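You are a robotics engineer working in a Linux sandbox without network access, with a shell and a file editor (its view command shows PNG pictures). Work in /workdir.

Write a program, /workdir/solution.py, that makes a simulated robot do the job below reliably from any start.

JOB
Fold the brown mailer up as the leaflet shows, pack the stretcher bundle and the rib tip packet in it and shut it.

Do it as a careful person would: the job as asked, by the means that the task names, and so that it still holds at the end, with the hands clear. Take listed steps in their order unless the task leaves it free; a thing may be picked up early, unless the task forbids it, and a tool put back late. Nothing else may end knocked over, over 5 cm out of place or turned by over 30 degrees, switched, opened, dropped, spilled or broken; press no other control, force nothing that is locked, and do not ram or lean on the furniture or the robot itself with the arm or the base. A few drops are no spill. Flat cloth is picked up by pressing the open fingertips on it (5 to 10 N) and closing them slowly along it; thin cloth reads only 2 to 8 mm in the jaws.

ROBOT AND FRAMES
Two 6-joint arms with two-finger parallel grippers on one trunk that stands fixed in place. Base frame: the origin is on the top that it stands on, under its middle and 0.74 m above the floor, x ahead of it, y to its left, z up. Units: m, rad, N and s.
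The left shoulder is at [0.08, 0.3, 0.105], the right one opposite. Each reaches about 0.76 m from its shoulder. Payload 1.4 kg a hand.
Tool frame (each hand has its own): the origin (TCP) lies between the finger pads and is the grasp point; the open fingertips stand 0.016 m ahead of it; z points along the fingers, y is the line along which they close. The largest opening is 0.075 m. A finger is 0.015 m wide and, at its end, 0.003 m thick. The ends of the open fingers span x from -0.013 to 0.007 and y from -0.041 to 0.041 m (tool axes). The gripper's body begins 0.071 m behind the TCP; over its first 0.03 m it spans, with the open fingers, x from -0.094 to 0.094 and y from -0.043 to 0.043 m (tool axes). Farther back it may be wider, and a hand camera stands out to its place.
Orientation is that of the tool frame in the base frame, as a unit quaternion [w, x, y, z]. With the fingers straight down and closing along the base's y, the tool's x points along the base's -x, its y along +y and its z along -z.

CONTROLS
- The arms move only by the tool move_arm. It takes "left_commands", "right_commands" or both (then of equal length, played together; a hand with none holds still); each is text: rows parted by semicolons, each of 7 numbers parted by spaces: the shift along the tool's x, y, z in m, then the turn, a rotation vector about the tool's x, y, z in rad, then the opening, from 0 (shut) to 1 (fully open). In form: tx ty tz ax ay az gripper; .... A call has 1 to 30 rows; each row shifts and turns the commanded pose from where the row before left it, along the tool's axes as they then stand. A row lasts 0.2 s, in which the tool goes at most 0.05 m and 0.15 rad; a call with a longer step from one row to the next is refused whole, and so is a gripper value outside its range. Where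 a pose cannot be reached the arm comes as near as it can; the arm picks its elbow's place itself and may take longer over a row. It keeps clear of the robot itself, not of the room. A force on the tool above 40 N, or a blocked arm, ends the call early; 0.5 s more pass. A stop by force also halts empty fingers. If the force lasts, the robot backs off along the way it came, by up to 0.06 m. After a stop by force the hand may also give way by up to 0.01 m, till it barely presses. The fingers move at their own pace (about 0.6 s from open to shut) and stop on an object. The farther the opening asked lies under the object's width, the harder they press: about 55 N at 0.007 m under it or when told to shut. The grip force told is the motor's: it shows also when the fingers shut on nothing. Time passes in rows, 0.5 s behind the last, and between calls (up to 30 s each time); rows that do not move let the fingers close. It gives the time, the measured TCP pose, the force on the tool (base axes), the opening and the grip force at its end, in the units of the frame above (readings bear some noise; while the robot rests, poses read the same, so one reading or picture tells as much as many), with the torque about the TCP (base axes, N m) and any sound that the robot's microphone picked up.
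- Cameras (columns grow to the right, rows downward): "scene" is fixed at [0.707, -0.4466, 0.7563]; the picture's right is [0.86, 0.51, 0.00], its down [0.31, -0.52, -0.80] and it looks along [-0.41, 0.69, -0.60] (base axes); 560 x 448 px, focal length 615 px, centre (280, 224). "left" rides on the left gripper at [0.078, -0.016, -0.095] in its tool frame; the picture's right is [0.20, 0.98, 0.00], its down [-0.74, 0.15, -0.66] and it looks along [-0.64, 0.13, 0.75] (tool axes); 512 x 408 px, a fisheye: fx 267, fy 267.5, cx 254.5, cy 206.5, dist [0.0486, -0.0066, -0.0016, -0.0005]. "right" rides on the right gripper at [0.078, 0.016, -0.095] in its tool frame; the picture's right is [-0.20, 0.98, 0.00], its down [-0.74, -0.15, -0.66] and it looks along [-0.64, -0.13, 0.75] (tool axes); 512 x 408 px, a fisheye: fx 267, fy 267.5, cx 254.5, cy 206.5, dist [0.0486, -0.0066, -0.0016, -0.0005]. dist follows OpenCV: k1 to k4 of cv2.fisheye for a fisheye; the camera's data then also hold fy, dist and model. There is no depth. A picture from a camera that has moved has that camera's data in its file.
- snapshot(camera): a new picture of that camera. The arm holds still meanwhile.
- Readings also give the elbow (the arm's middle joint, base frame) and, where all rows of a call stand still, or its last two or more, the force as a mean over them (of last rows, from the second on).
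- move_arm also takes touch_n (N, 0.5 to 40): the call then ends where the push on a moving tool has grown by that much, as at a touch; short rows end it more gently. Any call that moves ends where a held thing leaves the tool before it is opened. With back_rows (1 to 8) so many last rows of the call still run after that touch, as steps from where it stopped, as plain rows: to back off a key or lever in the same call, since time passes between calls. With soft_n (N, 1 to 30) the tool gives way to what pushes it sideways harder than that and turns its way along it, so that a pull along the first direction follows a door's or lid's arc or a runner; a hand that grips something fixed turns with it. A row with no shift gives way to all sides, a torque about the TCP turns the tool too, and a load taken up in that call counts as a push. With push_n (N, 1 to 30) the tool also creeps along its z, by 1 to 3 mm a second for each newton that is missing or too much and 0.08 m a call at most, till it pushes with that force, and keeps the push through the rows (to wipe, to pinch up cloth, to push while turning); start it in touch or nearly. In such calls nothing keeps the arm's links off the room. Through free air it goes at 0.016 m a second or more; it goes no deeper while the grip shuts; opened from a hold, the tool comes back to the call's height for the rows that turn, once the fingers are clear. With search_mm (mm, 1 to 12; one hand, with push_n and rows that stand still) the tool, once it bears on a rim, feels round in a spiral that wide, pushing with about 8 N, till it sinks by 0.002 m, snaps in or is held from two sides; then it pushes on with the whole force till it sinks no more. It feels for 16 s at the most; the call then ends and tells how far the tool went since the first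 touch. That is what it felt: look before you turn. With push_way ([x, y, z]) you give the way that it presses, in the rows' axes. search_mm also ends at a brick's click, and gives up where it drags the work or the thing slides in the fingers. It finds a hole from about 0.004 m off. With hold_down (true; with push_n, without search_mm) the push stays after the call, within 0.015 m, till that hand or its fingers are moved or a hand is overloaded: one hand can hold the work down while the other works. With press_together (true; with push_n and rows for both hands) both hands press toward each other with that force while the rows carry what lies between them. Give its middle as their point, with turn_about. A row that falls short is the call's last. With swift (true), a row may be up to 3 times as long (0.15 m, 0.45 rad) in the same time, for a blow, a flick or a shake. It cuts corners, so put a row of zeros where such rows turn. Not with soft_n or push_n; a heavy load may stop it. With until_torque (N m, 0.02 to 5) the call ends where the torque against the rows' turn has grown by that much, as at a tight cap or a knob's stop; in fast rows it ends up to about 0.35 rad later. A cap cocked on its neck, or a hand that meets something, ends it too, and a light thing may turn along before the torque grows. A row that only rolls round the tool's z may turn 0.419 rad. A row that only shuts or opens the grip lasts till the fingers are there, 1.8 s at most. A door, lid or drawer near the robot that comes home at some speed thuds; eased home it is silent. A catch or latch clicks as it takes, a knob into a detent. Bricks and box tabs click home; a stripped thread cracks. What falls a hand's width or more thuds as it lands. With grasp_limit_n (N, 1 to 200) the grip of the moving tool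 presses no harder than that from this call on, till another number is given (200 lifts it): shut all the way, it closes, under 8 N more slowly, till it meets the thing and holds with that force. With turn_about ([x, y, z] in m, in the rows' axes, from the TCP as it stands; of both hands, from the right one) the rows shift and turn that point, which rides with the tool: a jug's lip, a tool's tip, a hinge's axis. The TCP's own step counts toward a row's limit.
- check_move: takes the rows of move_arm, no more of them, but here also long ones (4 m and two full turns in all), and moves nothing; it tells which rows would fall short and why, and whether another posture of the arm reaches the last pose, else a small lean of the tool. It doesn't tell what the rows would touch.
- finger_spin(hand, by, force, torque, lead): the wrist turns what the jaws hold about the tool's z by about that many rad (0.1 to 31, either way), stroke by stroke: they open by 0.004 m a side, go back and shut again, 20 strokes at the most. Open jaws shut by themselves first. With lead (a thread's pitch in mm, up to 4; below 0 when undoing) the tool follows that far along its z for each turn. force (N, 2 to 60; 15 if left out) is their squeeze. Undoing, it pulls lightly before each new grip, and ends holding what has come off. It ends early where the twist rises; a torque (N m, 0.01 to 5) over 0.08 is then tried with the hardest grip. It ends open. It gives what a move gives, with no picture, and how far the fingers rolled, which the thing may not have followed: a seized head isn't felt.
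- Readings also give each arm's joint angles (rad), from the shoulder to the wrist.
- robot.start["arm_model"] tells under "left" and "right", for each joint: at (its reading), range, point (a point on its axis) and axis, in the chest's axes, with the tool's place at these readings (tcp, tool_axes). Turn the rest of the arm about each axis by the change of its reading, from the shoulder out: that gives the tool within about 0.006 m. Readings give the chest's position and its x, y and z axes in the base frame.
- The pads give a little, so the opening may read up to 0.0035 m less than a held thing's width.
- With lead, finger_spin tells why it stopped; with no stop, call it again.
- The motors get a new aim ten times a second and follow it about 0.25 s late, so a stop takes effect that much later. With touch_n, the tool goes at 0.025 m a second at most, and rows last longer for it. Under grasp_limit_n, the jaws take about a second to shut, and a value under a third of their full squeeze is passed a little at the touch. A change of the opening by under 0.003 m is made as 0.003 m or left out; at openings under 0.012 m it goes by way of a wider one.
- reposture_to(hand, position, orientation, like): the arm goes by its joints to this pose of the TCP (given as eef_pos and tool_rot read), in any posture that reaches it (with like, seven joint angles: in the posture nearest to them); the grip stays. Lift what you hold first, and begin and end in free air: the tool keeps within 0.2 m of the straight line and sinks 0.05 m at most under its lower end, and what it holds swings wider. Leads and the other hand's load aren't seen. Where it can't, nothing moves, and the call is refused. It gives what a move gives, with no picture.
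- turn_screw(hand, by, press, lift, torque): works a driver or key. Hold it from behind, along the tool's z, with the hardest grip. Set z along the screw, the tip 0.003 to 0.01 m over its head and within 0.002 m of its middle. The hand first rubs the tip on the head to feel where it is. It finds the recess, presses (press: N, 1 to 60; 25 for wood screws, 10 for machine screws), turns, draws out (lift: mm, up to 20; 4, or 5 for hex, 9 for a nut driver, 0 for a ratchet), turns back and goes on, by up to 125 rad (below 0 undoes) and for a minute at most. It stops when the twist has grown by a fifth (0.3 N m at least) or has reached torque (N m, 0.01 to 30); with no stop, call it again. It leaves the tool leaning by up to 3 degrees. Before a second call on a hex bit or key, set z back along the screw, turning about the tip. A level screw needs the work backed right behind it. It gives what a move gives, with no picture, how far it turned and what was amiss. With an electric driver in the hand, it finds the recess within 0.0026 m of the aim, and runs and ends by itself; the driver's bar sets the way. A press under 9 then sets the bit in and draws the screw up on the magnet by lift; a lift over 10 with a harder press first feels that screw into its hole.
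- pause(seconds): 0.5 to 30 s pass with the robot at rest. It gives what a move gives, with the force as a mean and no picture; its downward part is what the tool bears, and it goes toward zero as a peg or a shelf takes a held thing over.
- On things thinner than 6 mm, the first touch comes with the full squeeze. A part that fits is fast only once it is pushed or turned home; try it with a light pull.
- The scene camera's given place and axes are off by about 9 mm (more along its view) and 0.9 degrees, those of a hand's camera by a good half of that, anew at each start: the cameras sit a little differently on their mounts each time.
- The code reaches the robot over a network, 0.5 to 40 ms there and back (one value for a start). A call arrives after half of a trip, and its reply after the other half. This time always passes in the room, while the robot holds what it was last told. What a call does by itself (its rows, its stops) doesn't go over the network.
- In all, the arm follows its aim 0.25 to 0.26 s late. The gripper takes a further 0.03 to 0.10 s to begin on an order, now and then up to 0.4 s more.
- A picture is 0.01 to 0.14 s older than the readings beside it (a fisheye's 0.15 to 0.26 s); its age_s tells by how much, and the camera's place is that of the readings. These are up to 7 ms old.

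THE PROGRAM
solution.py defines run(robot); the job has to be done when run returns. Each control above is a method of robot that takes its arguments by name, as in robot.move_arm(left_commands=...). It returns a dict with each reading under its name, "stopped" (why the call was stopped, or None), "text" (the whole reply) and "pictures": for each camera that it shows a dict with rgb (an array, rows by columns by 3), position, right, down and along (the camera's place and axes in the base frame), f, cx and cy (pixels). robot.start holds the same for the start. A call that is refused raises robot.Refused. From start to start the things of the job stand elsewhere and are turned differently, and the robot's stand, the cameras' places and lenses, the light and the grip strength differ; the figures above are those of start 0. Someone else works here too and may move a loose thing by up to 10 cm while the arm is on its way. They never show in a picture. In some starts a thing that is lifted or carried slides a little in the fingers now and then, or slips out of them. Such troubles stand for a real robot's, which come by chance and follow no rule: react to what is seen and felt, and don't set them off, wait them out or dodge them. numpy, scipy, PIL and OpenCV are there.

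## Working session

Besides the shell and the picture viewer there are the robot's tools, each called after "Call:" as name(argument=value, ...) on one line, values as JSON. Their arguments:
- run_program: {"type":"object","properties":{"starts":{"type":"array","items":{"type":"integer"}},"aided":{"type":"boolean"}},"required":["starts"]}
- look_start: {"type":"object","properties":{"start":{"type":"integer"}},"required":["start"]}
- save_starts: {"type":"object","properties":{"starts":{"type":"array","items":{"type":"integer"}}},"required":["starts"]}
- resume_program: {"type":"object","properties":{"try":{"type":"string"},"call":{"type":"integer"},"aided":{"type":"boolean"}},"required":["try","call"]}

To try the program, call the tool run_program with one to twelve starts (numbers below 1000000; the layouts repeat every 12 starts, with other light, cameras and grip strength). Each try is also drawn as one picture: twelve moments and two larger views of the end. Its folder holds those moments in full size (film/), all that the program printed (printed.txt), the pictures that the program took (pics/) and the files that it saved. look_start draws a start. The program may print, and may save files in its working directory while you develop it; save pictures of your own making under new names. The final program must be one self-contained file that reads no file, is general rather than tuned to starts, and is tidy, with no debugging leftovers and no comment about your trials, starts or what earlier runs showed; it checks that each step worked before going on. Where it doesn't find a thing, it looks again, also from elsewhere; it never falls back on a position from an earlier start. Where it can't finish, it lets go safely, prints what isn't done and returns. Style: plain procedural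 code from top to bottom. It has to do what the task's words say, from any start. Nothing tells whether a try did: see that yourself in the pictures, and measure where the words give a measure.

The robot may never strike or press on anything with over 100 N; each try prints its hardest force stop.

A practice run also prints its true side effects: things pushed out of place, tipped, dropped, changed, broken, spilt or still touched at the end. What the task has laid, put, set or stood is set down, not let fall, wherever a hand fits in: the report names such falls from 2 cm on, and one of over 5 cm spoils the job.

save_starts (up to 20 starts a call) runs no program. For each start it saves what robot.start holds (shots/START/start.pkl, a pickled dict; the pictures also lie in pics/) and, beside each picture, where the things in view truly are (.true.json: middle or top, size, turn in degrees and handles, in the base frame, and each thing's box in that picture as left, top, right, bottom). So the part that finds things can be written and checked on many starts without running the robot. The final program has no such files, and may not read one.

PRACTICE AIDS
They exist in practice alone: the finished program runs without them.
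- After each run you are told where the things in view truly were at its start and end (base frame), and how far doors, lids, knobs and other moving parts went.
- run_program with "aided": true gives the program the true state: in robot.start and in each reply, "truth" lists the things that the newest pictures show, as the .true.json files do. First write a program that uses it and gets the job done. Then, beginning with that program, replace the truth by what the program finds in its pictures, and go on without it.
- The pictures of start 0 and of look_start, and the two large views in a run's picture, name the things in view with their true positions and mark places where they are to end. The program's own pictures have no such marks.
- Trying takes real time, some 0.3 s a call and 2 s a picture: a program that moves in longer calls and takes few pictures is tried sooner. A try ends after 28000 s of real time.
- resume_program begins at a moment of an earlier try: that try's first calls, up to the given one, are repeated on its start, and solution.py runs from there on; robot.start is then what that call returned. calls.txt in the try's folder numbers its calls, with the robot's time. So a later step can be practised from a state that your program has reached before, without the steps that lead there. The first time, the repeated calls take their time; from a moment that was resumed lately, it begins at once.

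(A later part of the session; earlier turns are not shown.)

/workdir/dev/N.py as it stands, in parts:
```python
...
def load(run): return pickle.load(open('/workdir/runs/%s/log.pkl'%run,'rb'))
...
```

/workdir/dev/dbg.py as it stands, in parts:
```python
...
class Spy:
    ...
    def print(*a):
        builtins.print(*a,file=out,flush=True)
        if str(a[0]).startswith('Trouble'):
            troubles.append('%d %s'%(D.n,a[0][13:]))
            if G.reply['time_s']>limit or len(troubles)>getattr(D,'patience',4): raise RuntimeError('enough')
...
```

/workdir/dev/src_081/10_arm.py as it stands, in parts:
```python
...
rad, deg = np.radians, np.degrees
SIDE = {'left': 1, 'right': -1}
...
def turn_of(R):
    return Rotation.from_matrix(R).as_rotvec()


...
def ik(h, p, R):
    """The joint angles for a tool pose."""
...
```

```bash
cd /workdir && cat dev/x3.py; for r in 082_start128 082_start58; do echo == $r; tail -22 runs/$r/log.txt | cut -c1-220; done; for r in runs/081_*; do echo $r; grep -E "raised|before pinch.*tip \[ -[0-9]+ -1[01]|down box" $r/log.txt | head -3 | cut -c1-200; done
```

```text
_move=move
def move(step=0.04,options={},**ways):
    if D.tag!='the back wall' or len(ways)<2: return _move(step,options,**ways)
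    st('pinched',*ways); look('scene'); look(G.first)
    for k in range(5):
        _move(step,options,**{h:[a[k]] for h,a in ways.items()})
        st('down %d'%k,*ways); look('scene'); look(G.first)
def run(robot): practice(robot,last=2)
D.patience=0
== 082_start128
98 == 0 the front wall done t=259 box 275,141,0 th -2 |fw=88 Lfe=-13 Rfe=-13?
   100 L 134/163 m0.01 moved 3 err [1 0 0] 1.0  dq [-0.1  0.  -0.  -0.1  0.4  0.3]
101 before pinch box 275,141,0 th -2 | | l tip [58 -7 34] err [ 2 -2  3] 1deg w38.0
   place [0. 0. 0.] 0 0
   place [0. 0. 0.] 0 -2
   place [0. 0. 0.] 0 0
   place [0. 0. 0.] 0 -2
   place [0. 0. 0.] 0 0
103 raised box 310,150,52 th 9 pitch 1 roll -22 |Lbe=5 Low=12 Lwt=6 Liw=5 | l tip [90 30 85] err [ 1  1 -4] 2deg w2.3
   104 S 287/336 m0.00 moved 5 err [4 1 3] 2.5 
   107 R 293/327 m0.01 moved 1 err [3 2 2] 2.5  dq [-0.1 -0.  -0.   0.   0.4 -1.1]
108 before pinch box 311,150,52 th 9 pitch 1 roll -22 | | r tip [ -94 -111   -4] err [-4 -2 -5] 1deg w37.4
109 pinched box 311,150,51 th 9 pitch -1 roll -22 | | r tip [ -94 -111   -2] err [-3 -3 -3] 0deg w2.1 | l tip [56 -5 32] err [ 2  2 -4] 2deg w2.3
112 down 0 box 309,145,40 th 9 pitch -0 roll -17 |bw=8 l=-3 Low=10 Rbe=2 Rlw=5 | r tip [ -98 -110  -15] err [-2 -2 -4] 3deg w2.1 | l tip [52 -9 18] err [ 2 -1 -1] 1deg w2.3
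115 down 1 box 306,137,30 th 8 pitch -2 roll -14 |bw=14 Low=12 Rbe=6 Rlw=11 | r tip [-102 -111  -32] err [-2 -4 -7] 9deg w2.9 | l tip [ 47 -15   6] err [ 3 -4  0] 2deg w2.3
118 down 2 box 298,140,21 th 6 pitch 7 roll -8 |fw=96 bw=24 Low=6 Rlw=2 | r tip [-105 -108  -33] err [-1  0  5] 2deg w2.1 | l tip [ 40 -11  -9] err [ 1  1 -3] 1deg w2.3
121 down 3 box 291,139,13 th 6 pitch 10 roll -2 |fw=99 bw=32 Low=2 | r tip [-106 -107  -43] err [ 1  1 10] 3deg w2.1 | l tip [ 34 -10 -21] err [ 1  5 -2] 1deg w2.3
124 down 4 box 290,129,0 th 6 |fw=89 bw=53 | r tip [-106 -109  -65] err [ 1 -1  4] 1deg w2.1 | l tip [ 30 -19 -29] err [ 2 -1  3] 1deg w2.3
126 down box 290,129,0 th 6 | | r tip [-106 -109  -65] err [ 1 -1  4] 1deg w2.1 | l tip [ 30 -19 -29] err [ 2 -1  3] 1deg w2.3
132 fold box 293,128,6 th 4 pitch 6 roll 0 |bw=143 Rbe=-12 Row=2 Rlw=-6 | r tip [ -15 -108   32] err [ 7  0 13] 4deg w2.3
   138 S 311/395 m0.01 moved 5 err [2 1 0] 2.1 
138 == 1 the back wall done t=330 box 287,128,0 th 4 |fw=88 bw=75 Lfe=-13 Lbe=-2 Rfe=-13?
== 082_start58
87 == 0 the front wall done t=223 box 277,-142,0 th 0 |fw=88? Lfe=-13? Rfe=-13
   89 R 144/173 m0.01 moved 1 err [ 0 -2  0] 0.1  dq [-0.  -0.  -0.  -0.3  0.1  0. ]
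90 before pinch box 277,-142,0 th 0 | | r tip [56  5 34] err [1 1 3] 1deg w38.0
   place [  0. -40.   0.] 14 -50
   place [40. 30.  0.] -5 -57
   place [  0. -50.   0.] 0 -50
   place [20.  0.  0.] 10 -28
   place [  0. -50.   0.] 0 -50
92 raised box 324,-149,57 th -3 pitch 0 roll 22 |Rbe=2 Row=11 Rwt=6 Riw=5 | r tip [104 -19  86] err [-8 -2 -3] 2deg w2.2
   93 S 285/329 m0.00 moved 4 err [ 0 -1 -2] -0.3 
   96 L 219/272 m0.00 moved 1 err [-2 -2 -2] 1.0  dq [-0.1 -0.   0.  -0.   0.1 -0.2]
97 before pinch box 330,-151,56 th -2 pitch -1 roll 22 | | l tip [-92 111  -2] err [-2  3 -4] 1deg w37.1
98 pinched box 330,-151,55 th -3 pitch -2 roll 22 | | l tip [-92 111   0] err [-1  2 -2] 1deg w2.0 | r tip [63  4 33] err [-3 -4 -1] 2deg w2.2
101 down 0 box 329,-151,44 th -3 pitch -3 roll 19 |bw=9 l=-2 Lbe=3 Llw=5 Row=13 | l tip [-92 106 -12] err [ 2  4 -4] 4deg w2.2 | r tip [60  2 24] err [11  4  1] 3deg w2.2
104 down 1 box 328,-150,33 th -3 pitch -3 roll 16 |bw=11 Lbe=7 Llw=12 Rfe=-15 Row=16 | l tip [-93 102 -27] err [ 3  7 -7] 10deg w3.3 | r tip [58 -2 12] err [15  8 -3] 5deg w2.2
107 down 2 box 329,-151,26 th -4 pitch -3 roll 13 |fw=90 bw=9 l=8 Llw=23 Rfe=-14 Row=13 | l tip [-91  99 -44] err [  6  10 -12] 15deg w6.7 | r tip [58 -4  7] err [21 13  1] 6deg w2.2
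110 down 3 box 329,-153,18 th -5 pitch -2 roll 9 |fw=92 bw=2 l=18 Llw=36 Row=9 | l tip [-91  92 -62] err [  6  10 -18] 15deg w11.6 | r tip [57 -8 -1] err [27 16  2] 7deg w2.2
113 down 4 box 313,-172,2 th -6 |bw=29 l=-29 Lbe=5 Llw=50 Row=3 | l tip [-99  76 -61] err [-3  3 -3] 4deg w6.6 | r tip [ 43 -28 -12] err [19  5 -1] 5deg w2.2
115 down box 313,-172,2 th -6 | | l tip [-99  76 -61] err [-3  3 -3] 4deg w6.6 | r tip [ 43 -28 -12] err [19  5 -1] 5deg w2.2
121 fold box 305,-182,0 th -7 |fw=88 bw=142 l=-66 lt=-8 Lbe=-11 Llw=30 | l tip [ -4 106  29] err [18 -1 10] 7deg w2.6
   127 S 206/254 m0.07 moved 10 err [ 0 -1  0] -0.1 l+56 Llw-25
127 == 1 the back wall done t=296 box 297,-182,0 th -5 |fw=87 bw=68 l=-56 lt=-8 Lfe=-13? Llw=25? Rfe=-13
runs/081_start108
91 raised box 309,148,52 th 10 pitch 1 roll -22 |Lbe=5 Low=12 Lwt=6 Liw=4 | l tip [92 31 87] err [ 1  3 -2] 2deg w2.5
97 before pinch box 310,150,51 th 9 pitch 1 roll -22 | | r tip [ -93 -111   -1] err [-3 -3 -3] 0deg w37.4
99 down box 291,132,4 th 6 pitch 3 roll 0 |fw=93 bw=50 | r tip [-108 -106  -63] err [1 0 5] 1deg w2.2 | l tip [ 31 -18 -24] err [3 0 7] 1deg w2.5
runs/081_start111
105 raised box 311,149,53 th 11 pitch 1 roll -22 |Lbe=5 Low=13 Lwt=5 Liw=4 | l tip [88 27 86] err [ 1  2 -3] 2deg w2.5
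110 before pinch box 314,151,52 th 10 pitch 1 roll -22 | | r tip [ -95 -108   -4] err [-4  0 -5] 1deg w37.2
112 down box 295,133,7 th 6 pitch 7 roll 1 |fw=96 bw=45 Low=2 Rlw=2 | r tip [-111 -102  -58] err [ 2  2 12] 3deg w2.1 | l tip [ 30 -17 -27] err [5 1 6] 2deg w2.7
runs/081_start112
90 raised box 310,150,53 th 10 pitch 1 roll -22 |Lbe=4 Low=12 Lwt=6 Liw=5 | l tip [91 32 87] err [ 0  3 -2] 2deg w2.4
95 before pinch box 313,152,53 th 10 pitch 0 roll -22 | | r tip [ -94 -109   -5] err [-3 -1 -6] 1deg w37.1
97 down box 295,136,5 th 7 pitch 4 roll 1 |fw=94 bw=47 Rbe=2 Rlw=2 | r tip [-104 -106  -58] err [ 0  3 10] 3deg w2.1 | l tip [ 38 -15 -26] err [6 5 7] 1deg w2.4
runs/081_start113
112 raised box 314,143,48 th 11 pitch -2 roll -17 |fw=86 Low=6 Lwt=3 Liw=3 | l tip [119  22  84] err [-5  2 -6] 2deg w2.4
117 before pinch box 316,143,48 th 11 pitch -2 roll -17 | | r tip [ -93 -112   -3] err [-3 -4 -4] 1deg w37.4
119 down box 279,136,10 th 6 pitch 12 roll 5 |fw=103 bw=37 Rbe=6 Row=4 Rlw=6 | r tip [-126  -97  -34] err [ 1  2 22] 5deg w2.2 | l tip [ 16  -6 -20] err [8 2 2] 3deg w2.6
runs/081_start126
109 raised box 312,152,54 th 12 pitch 1 roll -22 |Lbe=4 Low=11 Lwt=6 Liw=5 | l tip [85 32 87] err [ 1  3 -2] 2deg w2.6
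114 before pinch box 313,154,53 th 12 pitch 0 roll -22 | | r tip [ -93 -111   -4] err [-3 -3 -5] 1deg w37.6
116 down box 296,135,2 th 10 pitch 1 roll 1 |fw=91 bw=50 Lfe=-11 | r tip [-104 -108  -64] err [ 0 -1  5] 2deg w2.2 | l tip [ 36 -13 -25] err [5 3 6] 1deg w2.6
runs/081_start128
92 raised box 310,148,53 th 9 pitch 1 roll -22 |Lbe=5 Low=12 Lwt=6 Liw=5 | l tip [88 27 86] err [ 0  2 -4] 2deg w2.3
97 before pinch box 314,151,52 th 8 pitch 0 roll -22 |fw=90 | r tip [ -93 -109   -4] err [-3  0 -5] 1deg w37.2
99 down box 299,129,0 th 5 |bw=50 l=-47 Rlw=51 | r tip [-102 -108  -64] err [3 1 5] 3deg w2.3 | l tip [ 38 -17 -28] err [8 1 3] 3deg w2.5
runs/081_start131
92 raised box 311,147,52 th 10 pitch 1 roll -22 |Lbe=4 Low=11 Lwt=6 Liw=5 | l tip [86 27 87] err [ 0  2 -3] 2deg w2.7
97 before pinch box 314,150,52 th 10 pitch 0 roll -22 | | r tip [ -94 -110   -5] err [-3 -1 -6] 1deg w37.4
99 down box 296,130,2 th 6 |fw=91 bw=52 Rlw=2 | r tip [-103 -107  -62] err [1 0 5] 1deg w2.0 | l tip [ 36 -16 -25] err [5 1 5] 2deg w2.7
runs/081_start49
106 raised box 302,-155,49 th -11 pitch 1 roll 21 |Rbe=6 Row=13 Rwt=5 Riw=4 | r tip [104 -13  80] err [-8 -5 -9] 3deg w2.3
113 down box 277,-138,4 th -14 pitch 7 roll -2 |fw=96 bw=44 Llw=2 | l tip [-103  113  -58] err [-3 -1 11] 3deg w2.1 | r tip [ 26   6 -29] err [-2 -9  1] 2deg w2.3
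164 before pinch box 266,-34,0 th 26 |bw=59 | r tip [ -71 -116   33] err [-2  0  1] 1deg w37.4
runs/081_start50
92 raised box 310,145,53 th 10 pitch 1 roll -22 |fw=89 Lbe=4 Low=11 Lwt=6 Liw=5 | l tip [91 28 85] err [ 0  3 -4] 2deg w2.5
97 before pinch box 314,148,52 th 9 pitch 0 roll -22 | | r tip [ -94 -110   -4] err [-3 -2 -5] 1deg w37.0
99 down box 293,132,7 th 6 pitch 7 roll 1 |fw=96 bw=44 Rlw=2 | r tip [-105 -108  -53] err [ 4  0 15] 3deg w2.1 | l tip [ 33 -15 -26] err [4 6 6] 1deg w2.5
runs/081_start55
112 raised box 310,148,52 th 10 pitch 1 roll -22 |fw=89 Lbe=5 Low=12 Lwt=6 Liw=5 | l tip [89 31 86] err [-2  4 -3] 2deg w2.4
117 before pinch box 313,150,52 th 10 pitch 1 roll -22 | | r tip [ -93 -112   -2] err [-3 -3 -4] 1deg w37.1
119 down box 294,135,4 th 8 pitch 3 roll 1 |fw=92 bw=48 | r tip [-102 -107  -60] err [0 1 8] 2deg w2.1 | l tip [ 38 -12 -24] err [4 6 7] 1deg w2.5
runs/081_start57
364 raised box 318,135,56 th 11 pitch -0 roll -22 |Lbe=2 Low=11 Lwt=6 Liw=5 | l tip [85 19 85] err [-1  3 -4] 2deg w2.3
369 before pinch box 327,143,54 th 10 pitch -1 roll -21 |fw=91 | r tip [ -93 -109   -4] err [-2  0 -5] 1deg w37.4
371 down box 305,126,2 th 4 |bw=52 Rbe=3 Rlw=3 | r tip [-111  -99  -58] err [0 0 4] 1deg w2.2 | l tip [ 31  -8 -19] err [5 3 6] 2deg w2.3
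runs/081_start58
92 raised box 324,-149,55 th -3 pitch 0 roll 22 |Rbe=4 Row=11 Rwt=6 Riw=5 | r tip [106 -22  86] err [-8 -3 -3] 2deg w2.3
99 down box 326,-153,11 th -5 pitch 0 roll 6 |fw=96 l=19 lt=-22 Llw=49 Row=6 | l tip [-100   76  -69] err [ -7   3 -12] 15deg w15.1 | r tip [ 57 -12  -8] err [30 21  3] 9deg w2.3
115 raised box 326,-148,51 th -3 pitch -0 roll 22 |Rbe=6 Row=12 Rwt=5 Riw=4 | r tip [81 19 86] err [-4 -4 -3] 2deg w2.5
```

```bash
cd /workdir/dev && cat > a8.py <<'E'
from N import *
np.set_printoptions(linewidth=220,suppress=True)
import sys
# lag of each hand whenever it is parked, and all stops
for r in sys.argv[1:]:
    L=load(r); print(r)
    for h in SIDE:
        last=None; s=''
        for f in L['log']:
            if h not in f['command'] or h+'_eef_pos' not in f['r']: continue
            c=f['command'][h]; p=np.array(f['r'][h+'_eef_pos'])
            if abs(p[1])>0.48 and p[2]>0.09 and abs(p[2]-0.13)<0.04 and (last is None or np.abs(last-c[0]).max()>1e-4): s+=' %d:%s'%(f['n'],','.join('%d'%v for v in ((c[0]-p)*1000).round()))
            last=c[0]
        print('  ',h[0],s)
    print('   stops',[(f['n'],str(f['r'].get('stopped') or [v for k,v in f['r'].items() if 'reach' in k])[:70]) for f in L['log'] if f['r'].get('stopped') or any('reach' in k for k in f['r'])])
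E
python3 a8.py 081_start112 081_start126 081_start113 081_start111 081_start108 081_start50; cat ../runs/0[78]*/log.txt | grep '  !' | grep -v heard | sed -E 's/[0-9.]+/N/g' | sort | uniq -c | sort -rn | head -12
```

```text
081_start112
   l  1:152,-225,-16 2:-3,-2,2 24:-2,2,0 58:0,1,0 71:-1,1,0 101:-1,1,-1 143:-5,-1,1 144:-4,-1,1 171:-2,2,5 189:1,4,3 200:0,2,4 223:-1,0,-1 234:-1,1,-6 236:0,0,-3 242:0,1,4 251:-1,0,-1 253:-1,0,-2 259:-1,1,5 269:-3,-2,-1 293:2,3,-2 307:-2,0,-2 330:-1,1,-2 348:-1,2,0
   r  4:-1,1,2 44:-2,-2,1 59:-2,-2,5 72:-1,-1,6 84:-4,2,4 107:-3,-2,1 108:-2,-2,1 126:-3,-3,6 137:-3,-3,7 168:-4,4,12 212:-4,4,11 290:-3,4,10 311:-4,3,11 324:-4,3,12 337:-1,5,11 371:0,-1,-2
   stops [(165, '["row 1 (row 1: the arm can\'t take that pose from this posture; short '), (353, 'stopped in row 3 (right hand): the held thing left the tool; the comma')]
081_start126
   l  1:236,-276,-14 2:-2,-3,3 24:2,3,1 47:2,-2,7 50:0,0,0 63:-1,1,0 76:1,0,5 89:2,0,0 120:-2,1,1 162:-3,0,3 163:-2,-1,2 188:-3,2,7 206:-2,2,6 217:-3,2,7 238:-3,1,3 249:-2,2,1 250:-2,3,1 252:-2,1,0 258:1,2,5 268:-3,0,3 269:-2,0,3 271:1,0,2 277:0,1,8 286:-1,1,4 308:-2,2,0 332:-1,2,-1 346:0,2,0 370:0,2,-2 371:-1,1,-1
   r  4:-2,3,2 44:-2,1,2 64:-2,-3,6 77:-2,-2,5 90:-1,-1,4 102:-4,2,1 126:-1,-1,-1 127:-2,-1,-1 145:-1,-1,7 156:-2,-1,1 185:-3,5,16 229:-3,4,13 305:-3,5,13 329:-1,-1,-1 350:0,-2,0 364:-1,-1,0 395:-1,-2,0
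   stops [(182, '["row 1 (row 1: the arm can\'t take that pose from this posture; short ')]
081_start113
   l  1:240,-277,-14 2:-1,-4,3 26:3,3,-1 50:5,0,5 53:2,0,-3 65:2,1,0 78:2,2,0 92:2,2,-2 123:0,3,-1 124:-1,3,-1 166:-1,0,2 167:0,0,2 192:0,4,6 210:1,1,6 221:1,2,0 247:0,-4,2 258:1,3,-1 259:0,2,1 261:0,0,0 267:0,1,5 277:0,-3,3 279:2,-1,-3 285:1,1,9 294:0,0,4 316:0,2,-1 330:0,2,-1 354:1,2,-1 355:0,2,-1
   r  4:0,3,2 47:-1,-1,5 66:-2,-2,-1 79:-1,-2,1 93:-2,-2,-1 105:-5,1,2 130:-2,-1,0 131:-2,-1,0 149:-4,-1,6 160:-3,-3,2 189:-1,-1,-1 233:-3,0,1 313:-2,2,-2 334:-1,-1,0 348:-1,-1,0 378:-2,0,0
   stops []
081_start111
   l  1:153,-226,-16 2:-2,-2,2 24:-1,4,1 46:2,2,4 48:0,3,0 60:-1,4,0 73:-3,3,5 86:-3,1,0 116:-1,3,-1 158:-5,3,2 159:-4,2,2 184:-1,3,7 202:0,6,4 213:-4,4,6 234:-4,5,-2 245:-4,3,1 247:-2,7,-3 253:-3,4,6 263:-4,1,2 264:-6,2,0 266:-1,2,-5 272:0,3,5 281:-4,1,-1 302:-2,2,-6 316:-1,6,-3 339:0,6,-4
   r  4:-2,2,2 43:-2,0,3 61:-1,-1,6 74:0,-3,5 87:-1,0,2 99:-2,2,1 122:1,-2,0 123:1,-2,0 141:-1,-2,6 152:2,-3,1 181:-1,-1,1 225:-1,-3,2 299:-1,-2,-2 320:0,-3,2 333:1,0,-1 362:2,-4,2 375:-1,-2,0 376:-1,-1,-1
   stops []
081_start108
   l  1:152,-226,-14 2:-2,-3,2 25:-2,3,0 59:-3,4,5 72:-2,3,0 103:-2,2,-1 145:-4,0,1 146:-5,-1,1 171:-1,3,3 189:0,5,2 200:-3,1,3 222:-4,3,0 232:-3,3,6 234:-4,3,2 240:0,3,7 251:-2,1,2 253:-4,1,1 259:-1,2,8 269:-4,-2,4 290:2,5,-1 304:-2,2,2 327:-2,4,1
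   r  4:-3,2,2 45:-3,2,2 60:-1,0,3 73:-2,-2,3 85:-5,2,3 109:-1,-4,1 110:-2,-4,0 128:-1,-2,7 139:1,-2,0 168:-1,0,0 213:0,-1,0 287:0,-1,-2 308:0,0,1 321:-2,-1,-3 350:0,-3,-1
   stops [(209, 'stopped in row 1 (left hand): the held thing left the tool; the comman')]
081_start50
   l  1:153,-225,-21 2:-1,-1,1 25:-1,2,-1 59:-2,2,6 73:0,0,6 108:-1,4,4 126:-1,2,0 168:-3,-1,3 169:-4,-1,3 194:-1,3,6 212:0,3,6 223:-3,1,7 246:-1,2,4 257:-1,0,-3 274:-2,1,4 275:-1,0,4 277:-1,0,4 283:0,1,10 293:-2,-3,5 314:0,2,1 328:1,2,3 351:0,2,2
   r  4:-3,2,2 45:0,3,1 60:0,-1,1 74:-1,-1,4 86:-4,3,3 104:2,-1,-5 132:0,-2,0 133:-1,-3,0 151:-1,-2,5 162:0,-3,0 191:-1,-2,2 235:0,-3,0 311:0,-3,-1 332:0,-4,1 345:-2,-3,0 374:-1,-3,1
   stops [(100, 'stopped in row 2 (right hand): the arm was blocked; the commanded pose')]
     12   ! N left hand out of reach, approached as far as the arm can row N (row N: joint N at its end (N is at the shoulder); short by N m and N rad)
      7   ! N stopped stopped in row N (right hand): the held thing left the tool; the commanded pose is now the measured one
      7   ! N stopped stopped in row N (left hand): the held thing left the tool; the commanded pose is now the measured one
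      5   ! N right hand out of reach, approached as far as the arm can row N (row N: the arm can't take that pose from this posture; short by N m and N rad)
      3   ! N stopped stopped in row N (right hand): the force on the tool passed its limit at N N (the readings are from after the stop); the commanded pose is now the measured one
      3   ! N stopped stopped in row N (right hand): the arm was blocked; the commanded pose is now the measured one
      3   ! N right hand out of reach, approached as far as the arm can row N (row N: joint N at its end (N is at the shoulder); short by N m and N rad)
      3   ! N left hand out of reach, approached as far as the arm can row N (row N: the arm would meet the robot's body; short by N m and N rad)
      2   ! N stopped stopped in row N (left hand): the force on the tool passed its limit at N N (the readings are from after the stop); the commanded pose is now the measured one
      1   ! N left hand out of reach, approached as far as the arm can row N (row N: the arm can't take that pose from this posture; short by N m and N rad)
```

```bash
cd /workdir/dev && cat > a9.py <<'E'
from N import *
np.set_printoptions(linewidth=220,suppress=True)
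for r,lo,hi in ((112,160,168),(126,178,185)):
    L=load('081_start%d'%r); h='right'
    for f in L['log']:
        if lo<=f['n']<=hi:
            c=f['command'][h]; p=np.array(f['r'][h+'_eef_pos']); w,x,y,z=f['r'][h+'_tool_rot']; R=Rotation.from_quat([x,y,z,w]).as_matrix()
            print('   ',f['n'],'qc',deg(ik(h,*c)).round(),'q',deg(ik(h,p,R)).round(),'lag',((c[0]-p)*1000).round(),deg(turn_of(c[1]@R.T)).round(1),'F',f['r'][h+'_contact_force'],[v for k,v in f['r'].items() if 'reach' in k],f['r'].get('stopped') or '')
E
python3 a9.py; sed -n '/^15[0-9] squeezed/,/== 4/p' ../runs/081_start112/log.txt | cut -c1-200 | tail -14; grep -h "can't take that pose" ../runs/0[78]*/log.txt -B1 | cut -c1-220
```

```text
    160 qc [ 42.  13. 109.  59.  83.  70.] q [ 42.  14. 108.  59.  82.  70.] lag [-3. -4. -1.] [-1.1 -0.3 -0.1] F [1.3, 0.0, 1.5] [] 
    161 qc [ 42.  13. 109.  59.  83.  70.] q [ 42.  14. 108.  60.  82.  70.] lag [-1. -1. -2.] [-0.7 -0.7 -0.2] F [2.3, 0.6, 2.0] [] 
    162 qc [ 42.  13. 109.  59.  83.  70.] q [ 42.  14. 108.  60.  82.  70.] lag [-1. -1. -2.] [-0.6 -0.7 -0.2] F [0.8, -1.3, 1.6] [] 
    163 qc [ 42.  20. 113.  54.  92.  70.] q [ 42.  15. 109.  58.  83.  70.] lag [  3. -31. -48.] [-10.4  -2.2   0.6] F [0.5, -0.6, 24.7] [] 
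    164 qc [ 42.  15. 110.  58.  85.  70.] q [ 42.  15. 109.  59.  83.  70.] lag [  0.  -7. -12.] [-2.7 -0.9  0.1] F [-0.3, -1.1, 4.5] [] 
    165 qc [ 42.  15. 110.  58.  85.  70.] q [ 42.  15. 109.  59.  82.  70.] lag [  1.  -8. -13.] [-3.  -1.1  0.1] F [1.2, 1.0, 1.5] ["row 1 (row 1: the arm can't take that pose from this posture; short by 0.0 m and 0.052 rad)"] 
    166 qc [ 42.  15. 110.  58.  85.  70.] q [ 42.  14. 110.  57.  83.  70.] lag [ -1.  -6. -10.] [-3.6  0.2  0.1] F [0.7, 1.5, 14.8] [] 
    167 qc [42. 11. 98. 72. 83. 70.] q [ 41.  12. 102.  69.  83.  69.] lag [-1.  7. 20.] [ 1.  -0.4  0.1] F [-0.3, -0.7, -3.5] [] 
    168 qc [-50.  12.  89.  77.  89.  -4.] q [-50.  12.  91.  74.  89.  -4.] lag [-4.  4. 12.] [ 0.2  0.7 -0.1] F [-2.7, 4.7, -3.4] [] 
    178 qc [ 43.  14. 108.  59.  83.  70.] q [ 42.  14. 107.  60.  82.  70.] lag [-3. -1. -3.] [-0.4 -0.6  0.5] F [2.8, 0.5, 1.4] [] 
    179 qc [ 43.  14. 108.  59.  83.  70.] q [ 42.  14. 108.  59.  82.  70.] lag [-2. -1. -3.] [-0.6 -0.5  0.5] F [-0.6, -0.9, -0.5] [] 
    180 qc [ 43.  20. 113.  54.  92.  70.] q [ 42.  15. 108.  58.  82.  70.] lag [  4. -29. -52.] [-10.4  -2.5   1.2] F [-1.3, -0.7, 25.4] [] 
    181 qc [ 43.  16. 109.  57.  85.  70.] q [ 42.  14. 108.  59.  82.  70.] lag [  0.  -7. -17.] [-3.1 -0.8  0.6] F [-0.8, -3.1, 6.3] [] 
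    182 qc [ 43.  16. 109.  57.  85.  70.] q [ 42.  14. 108.  59.  82.  70.] lag [  0.  -7. -18.] [-3.4 -0.9  0.8] F [1.0, 0.5, 0.8] ["row 1 (row 1: the arm can't take that pose from this posture; short by 0.0 m and 0.052 rad)"] 
    183 qc [ 43.  16. 109.  57.  85.  70.] q [ 42.  14. 110.  56.  82.  70.] lag [ -2.  -6. -13.] [-4.2  0.3  0.1] F [-0.9, 1.0, 16.7] [] 
    184 qc [42. 12. 97. 72. 83. 70.] q [ 42.  12. 102.  68.  83.  69.] lag [ 0.  7. 23.] [ 0.8 -0.6 -0.4] F [-1.4, -0.8, -3.0] [] 
    185 qc [-49.  11.  90.  76.  89.  -3.] q [-49.  12.  92.  73.  89.  -4.] lag [-3.  5. 16.] [ 0.   0.4 -0.1] F [-2.3, 2.4, -2.6] [] 
159 squeezed 44N box 276,33,0 th -28 |Rwt=81 Riw=85 | r tip [  3 -91  32] err [1 5 1] 1deg w16.8
160 eased 10N box 276,33,0 th -28 | | r tip [  3 -91  32] err [1 5 1] 1deg w17.1
161 squeezed 46N box 276,33,0 th -28 |Rfe=90 Rwt=69 Riw=111 | r tip [  3 -95  33] err [0 1 2] 1deg w8.4
  ! 163 heard click, click
163 rubbed box 276,33,0 th -28 |Rwt=84 Riw=97 | r tip [  5 -97  22] err [ 2 -2 -6] 1deg w9.1
  ! 165 right hand out of reach, approached as far as the arm can row 1 (row 1: the arm can't take that pose from this posture; short by 0.0 m and 0.052 rad)
165 eased box 275,33,0 th -28 | | r tip [  4 -95  26] err [ 1  0 -2] 1deg w10.5
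166 opened box 275,33,0 th -29 | | r tip [  7 -95  23] err [ 3 -1 -5] 1deg w22.0
   172 S 330/394 m0.02 moved 3 err [ 3 -1  0] 1.3 
172 == 4 the right side wall done t=425 box 272,33,0 th -30 |fw=88? bw=87? Lfe=-14 Rfe=90? Rbe=90? Row=90? Rwt=84? Riw=96?
  ! 179 stopped stopped in row 1 (right hand): the held thing left the tool; the commanded pose is now the measured one
  ! 179 right hand out of reach, approached as far as the arm can row 1 (row 1: the arm can't take that pose from this posture; short by 0.0 m and 0.07 rad)
180 eased box 279,36,0 th -30 |fw=86 Rfe=90 Rwt=70 Riw=108 | r tip [   4 -100   30] err [ 1 -3  3] 1deg w11.0
  ! 181 right hand out of reach, approached as far as the arm can row 1 (row 1: the arm can't take that pose from this posture; short by 0.0 m and 0.052 rad)
Trouble with the right side wall: a move ended early: row 1 (row 1: the arm can't take that pose from this posture; short by 0.0 m and 0.052 rad).
--
175 rubbed box 285,35,0 th -25 |Rwt=82 Riw=98 | r tip [  4 -97  23] err [ 1 -2 -5] 1deg w9.3
  ! 177 right hand out of reach, approached as far as the arm can row 1 (row 1: the arm can't take that pose from this posture; short by 0.0 m and 0.052 rad)
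--
163 rubbed box 276,33,0 th -28 |Rwt=84 Riw=97 | r tip [  5 -97  22] err [ 2 -2 -6] 1deg w9.1
  ! 165 right hand out of reach, approached as far as the arm can row 1 (row 1: the arm can't take that pose from this posture; short by 0.0 m and 0.052 rad)
--
180 rubbed box 282,37,0 th -28 |Rwt=83 Riw=98 | r tip [  5 -96  24] err [ 2 -2 -4] 1deg w9.2
  ! 182 right hand out of reach, approached as far as the arm can row 1 (row 1: the arm can't take that pose from this posture; short by 0.0 m and 0.052 rad)
--
177 rubbed box 258,-35,0 th 27 |fw=88 Lwt=85 Liw=96 | l tip [  4 100  24] err [ 1  3 -4] 1deg w9.2
  ! 179 left hand out of reach, approached as far as the arm can row 1 (row 1: the arm can't take that pose from this posture; short by 0.0 m and 0.052 rad)
```

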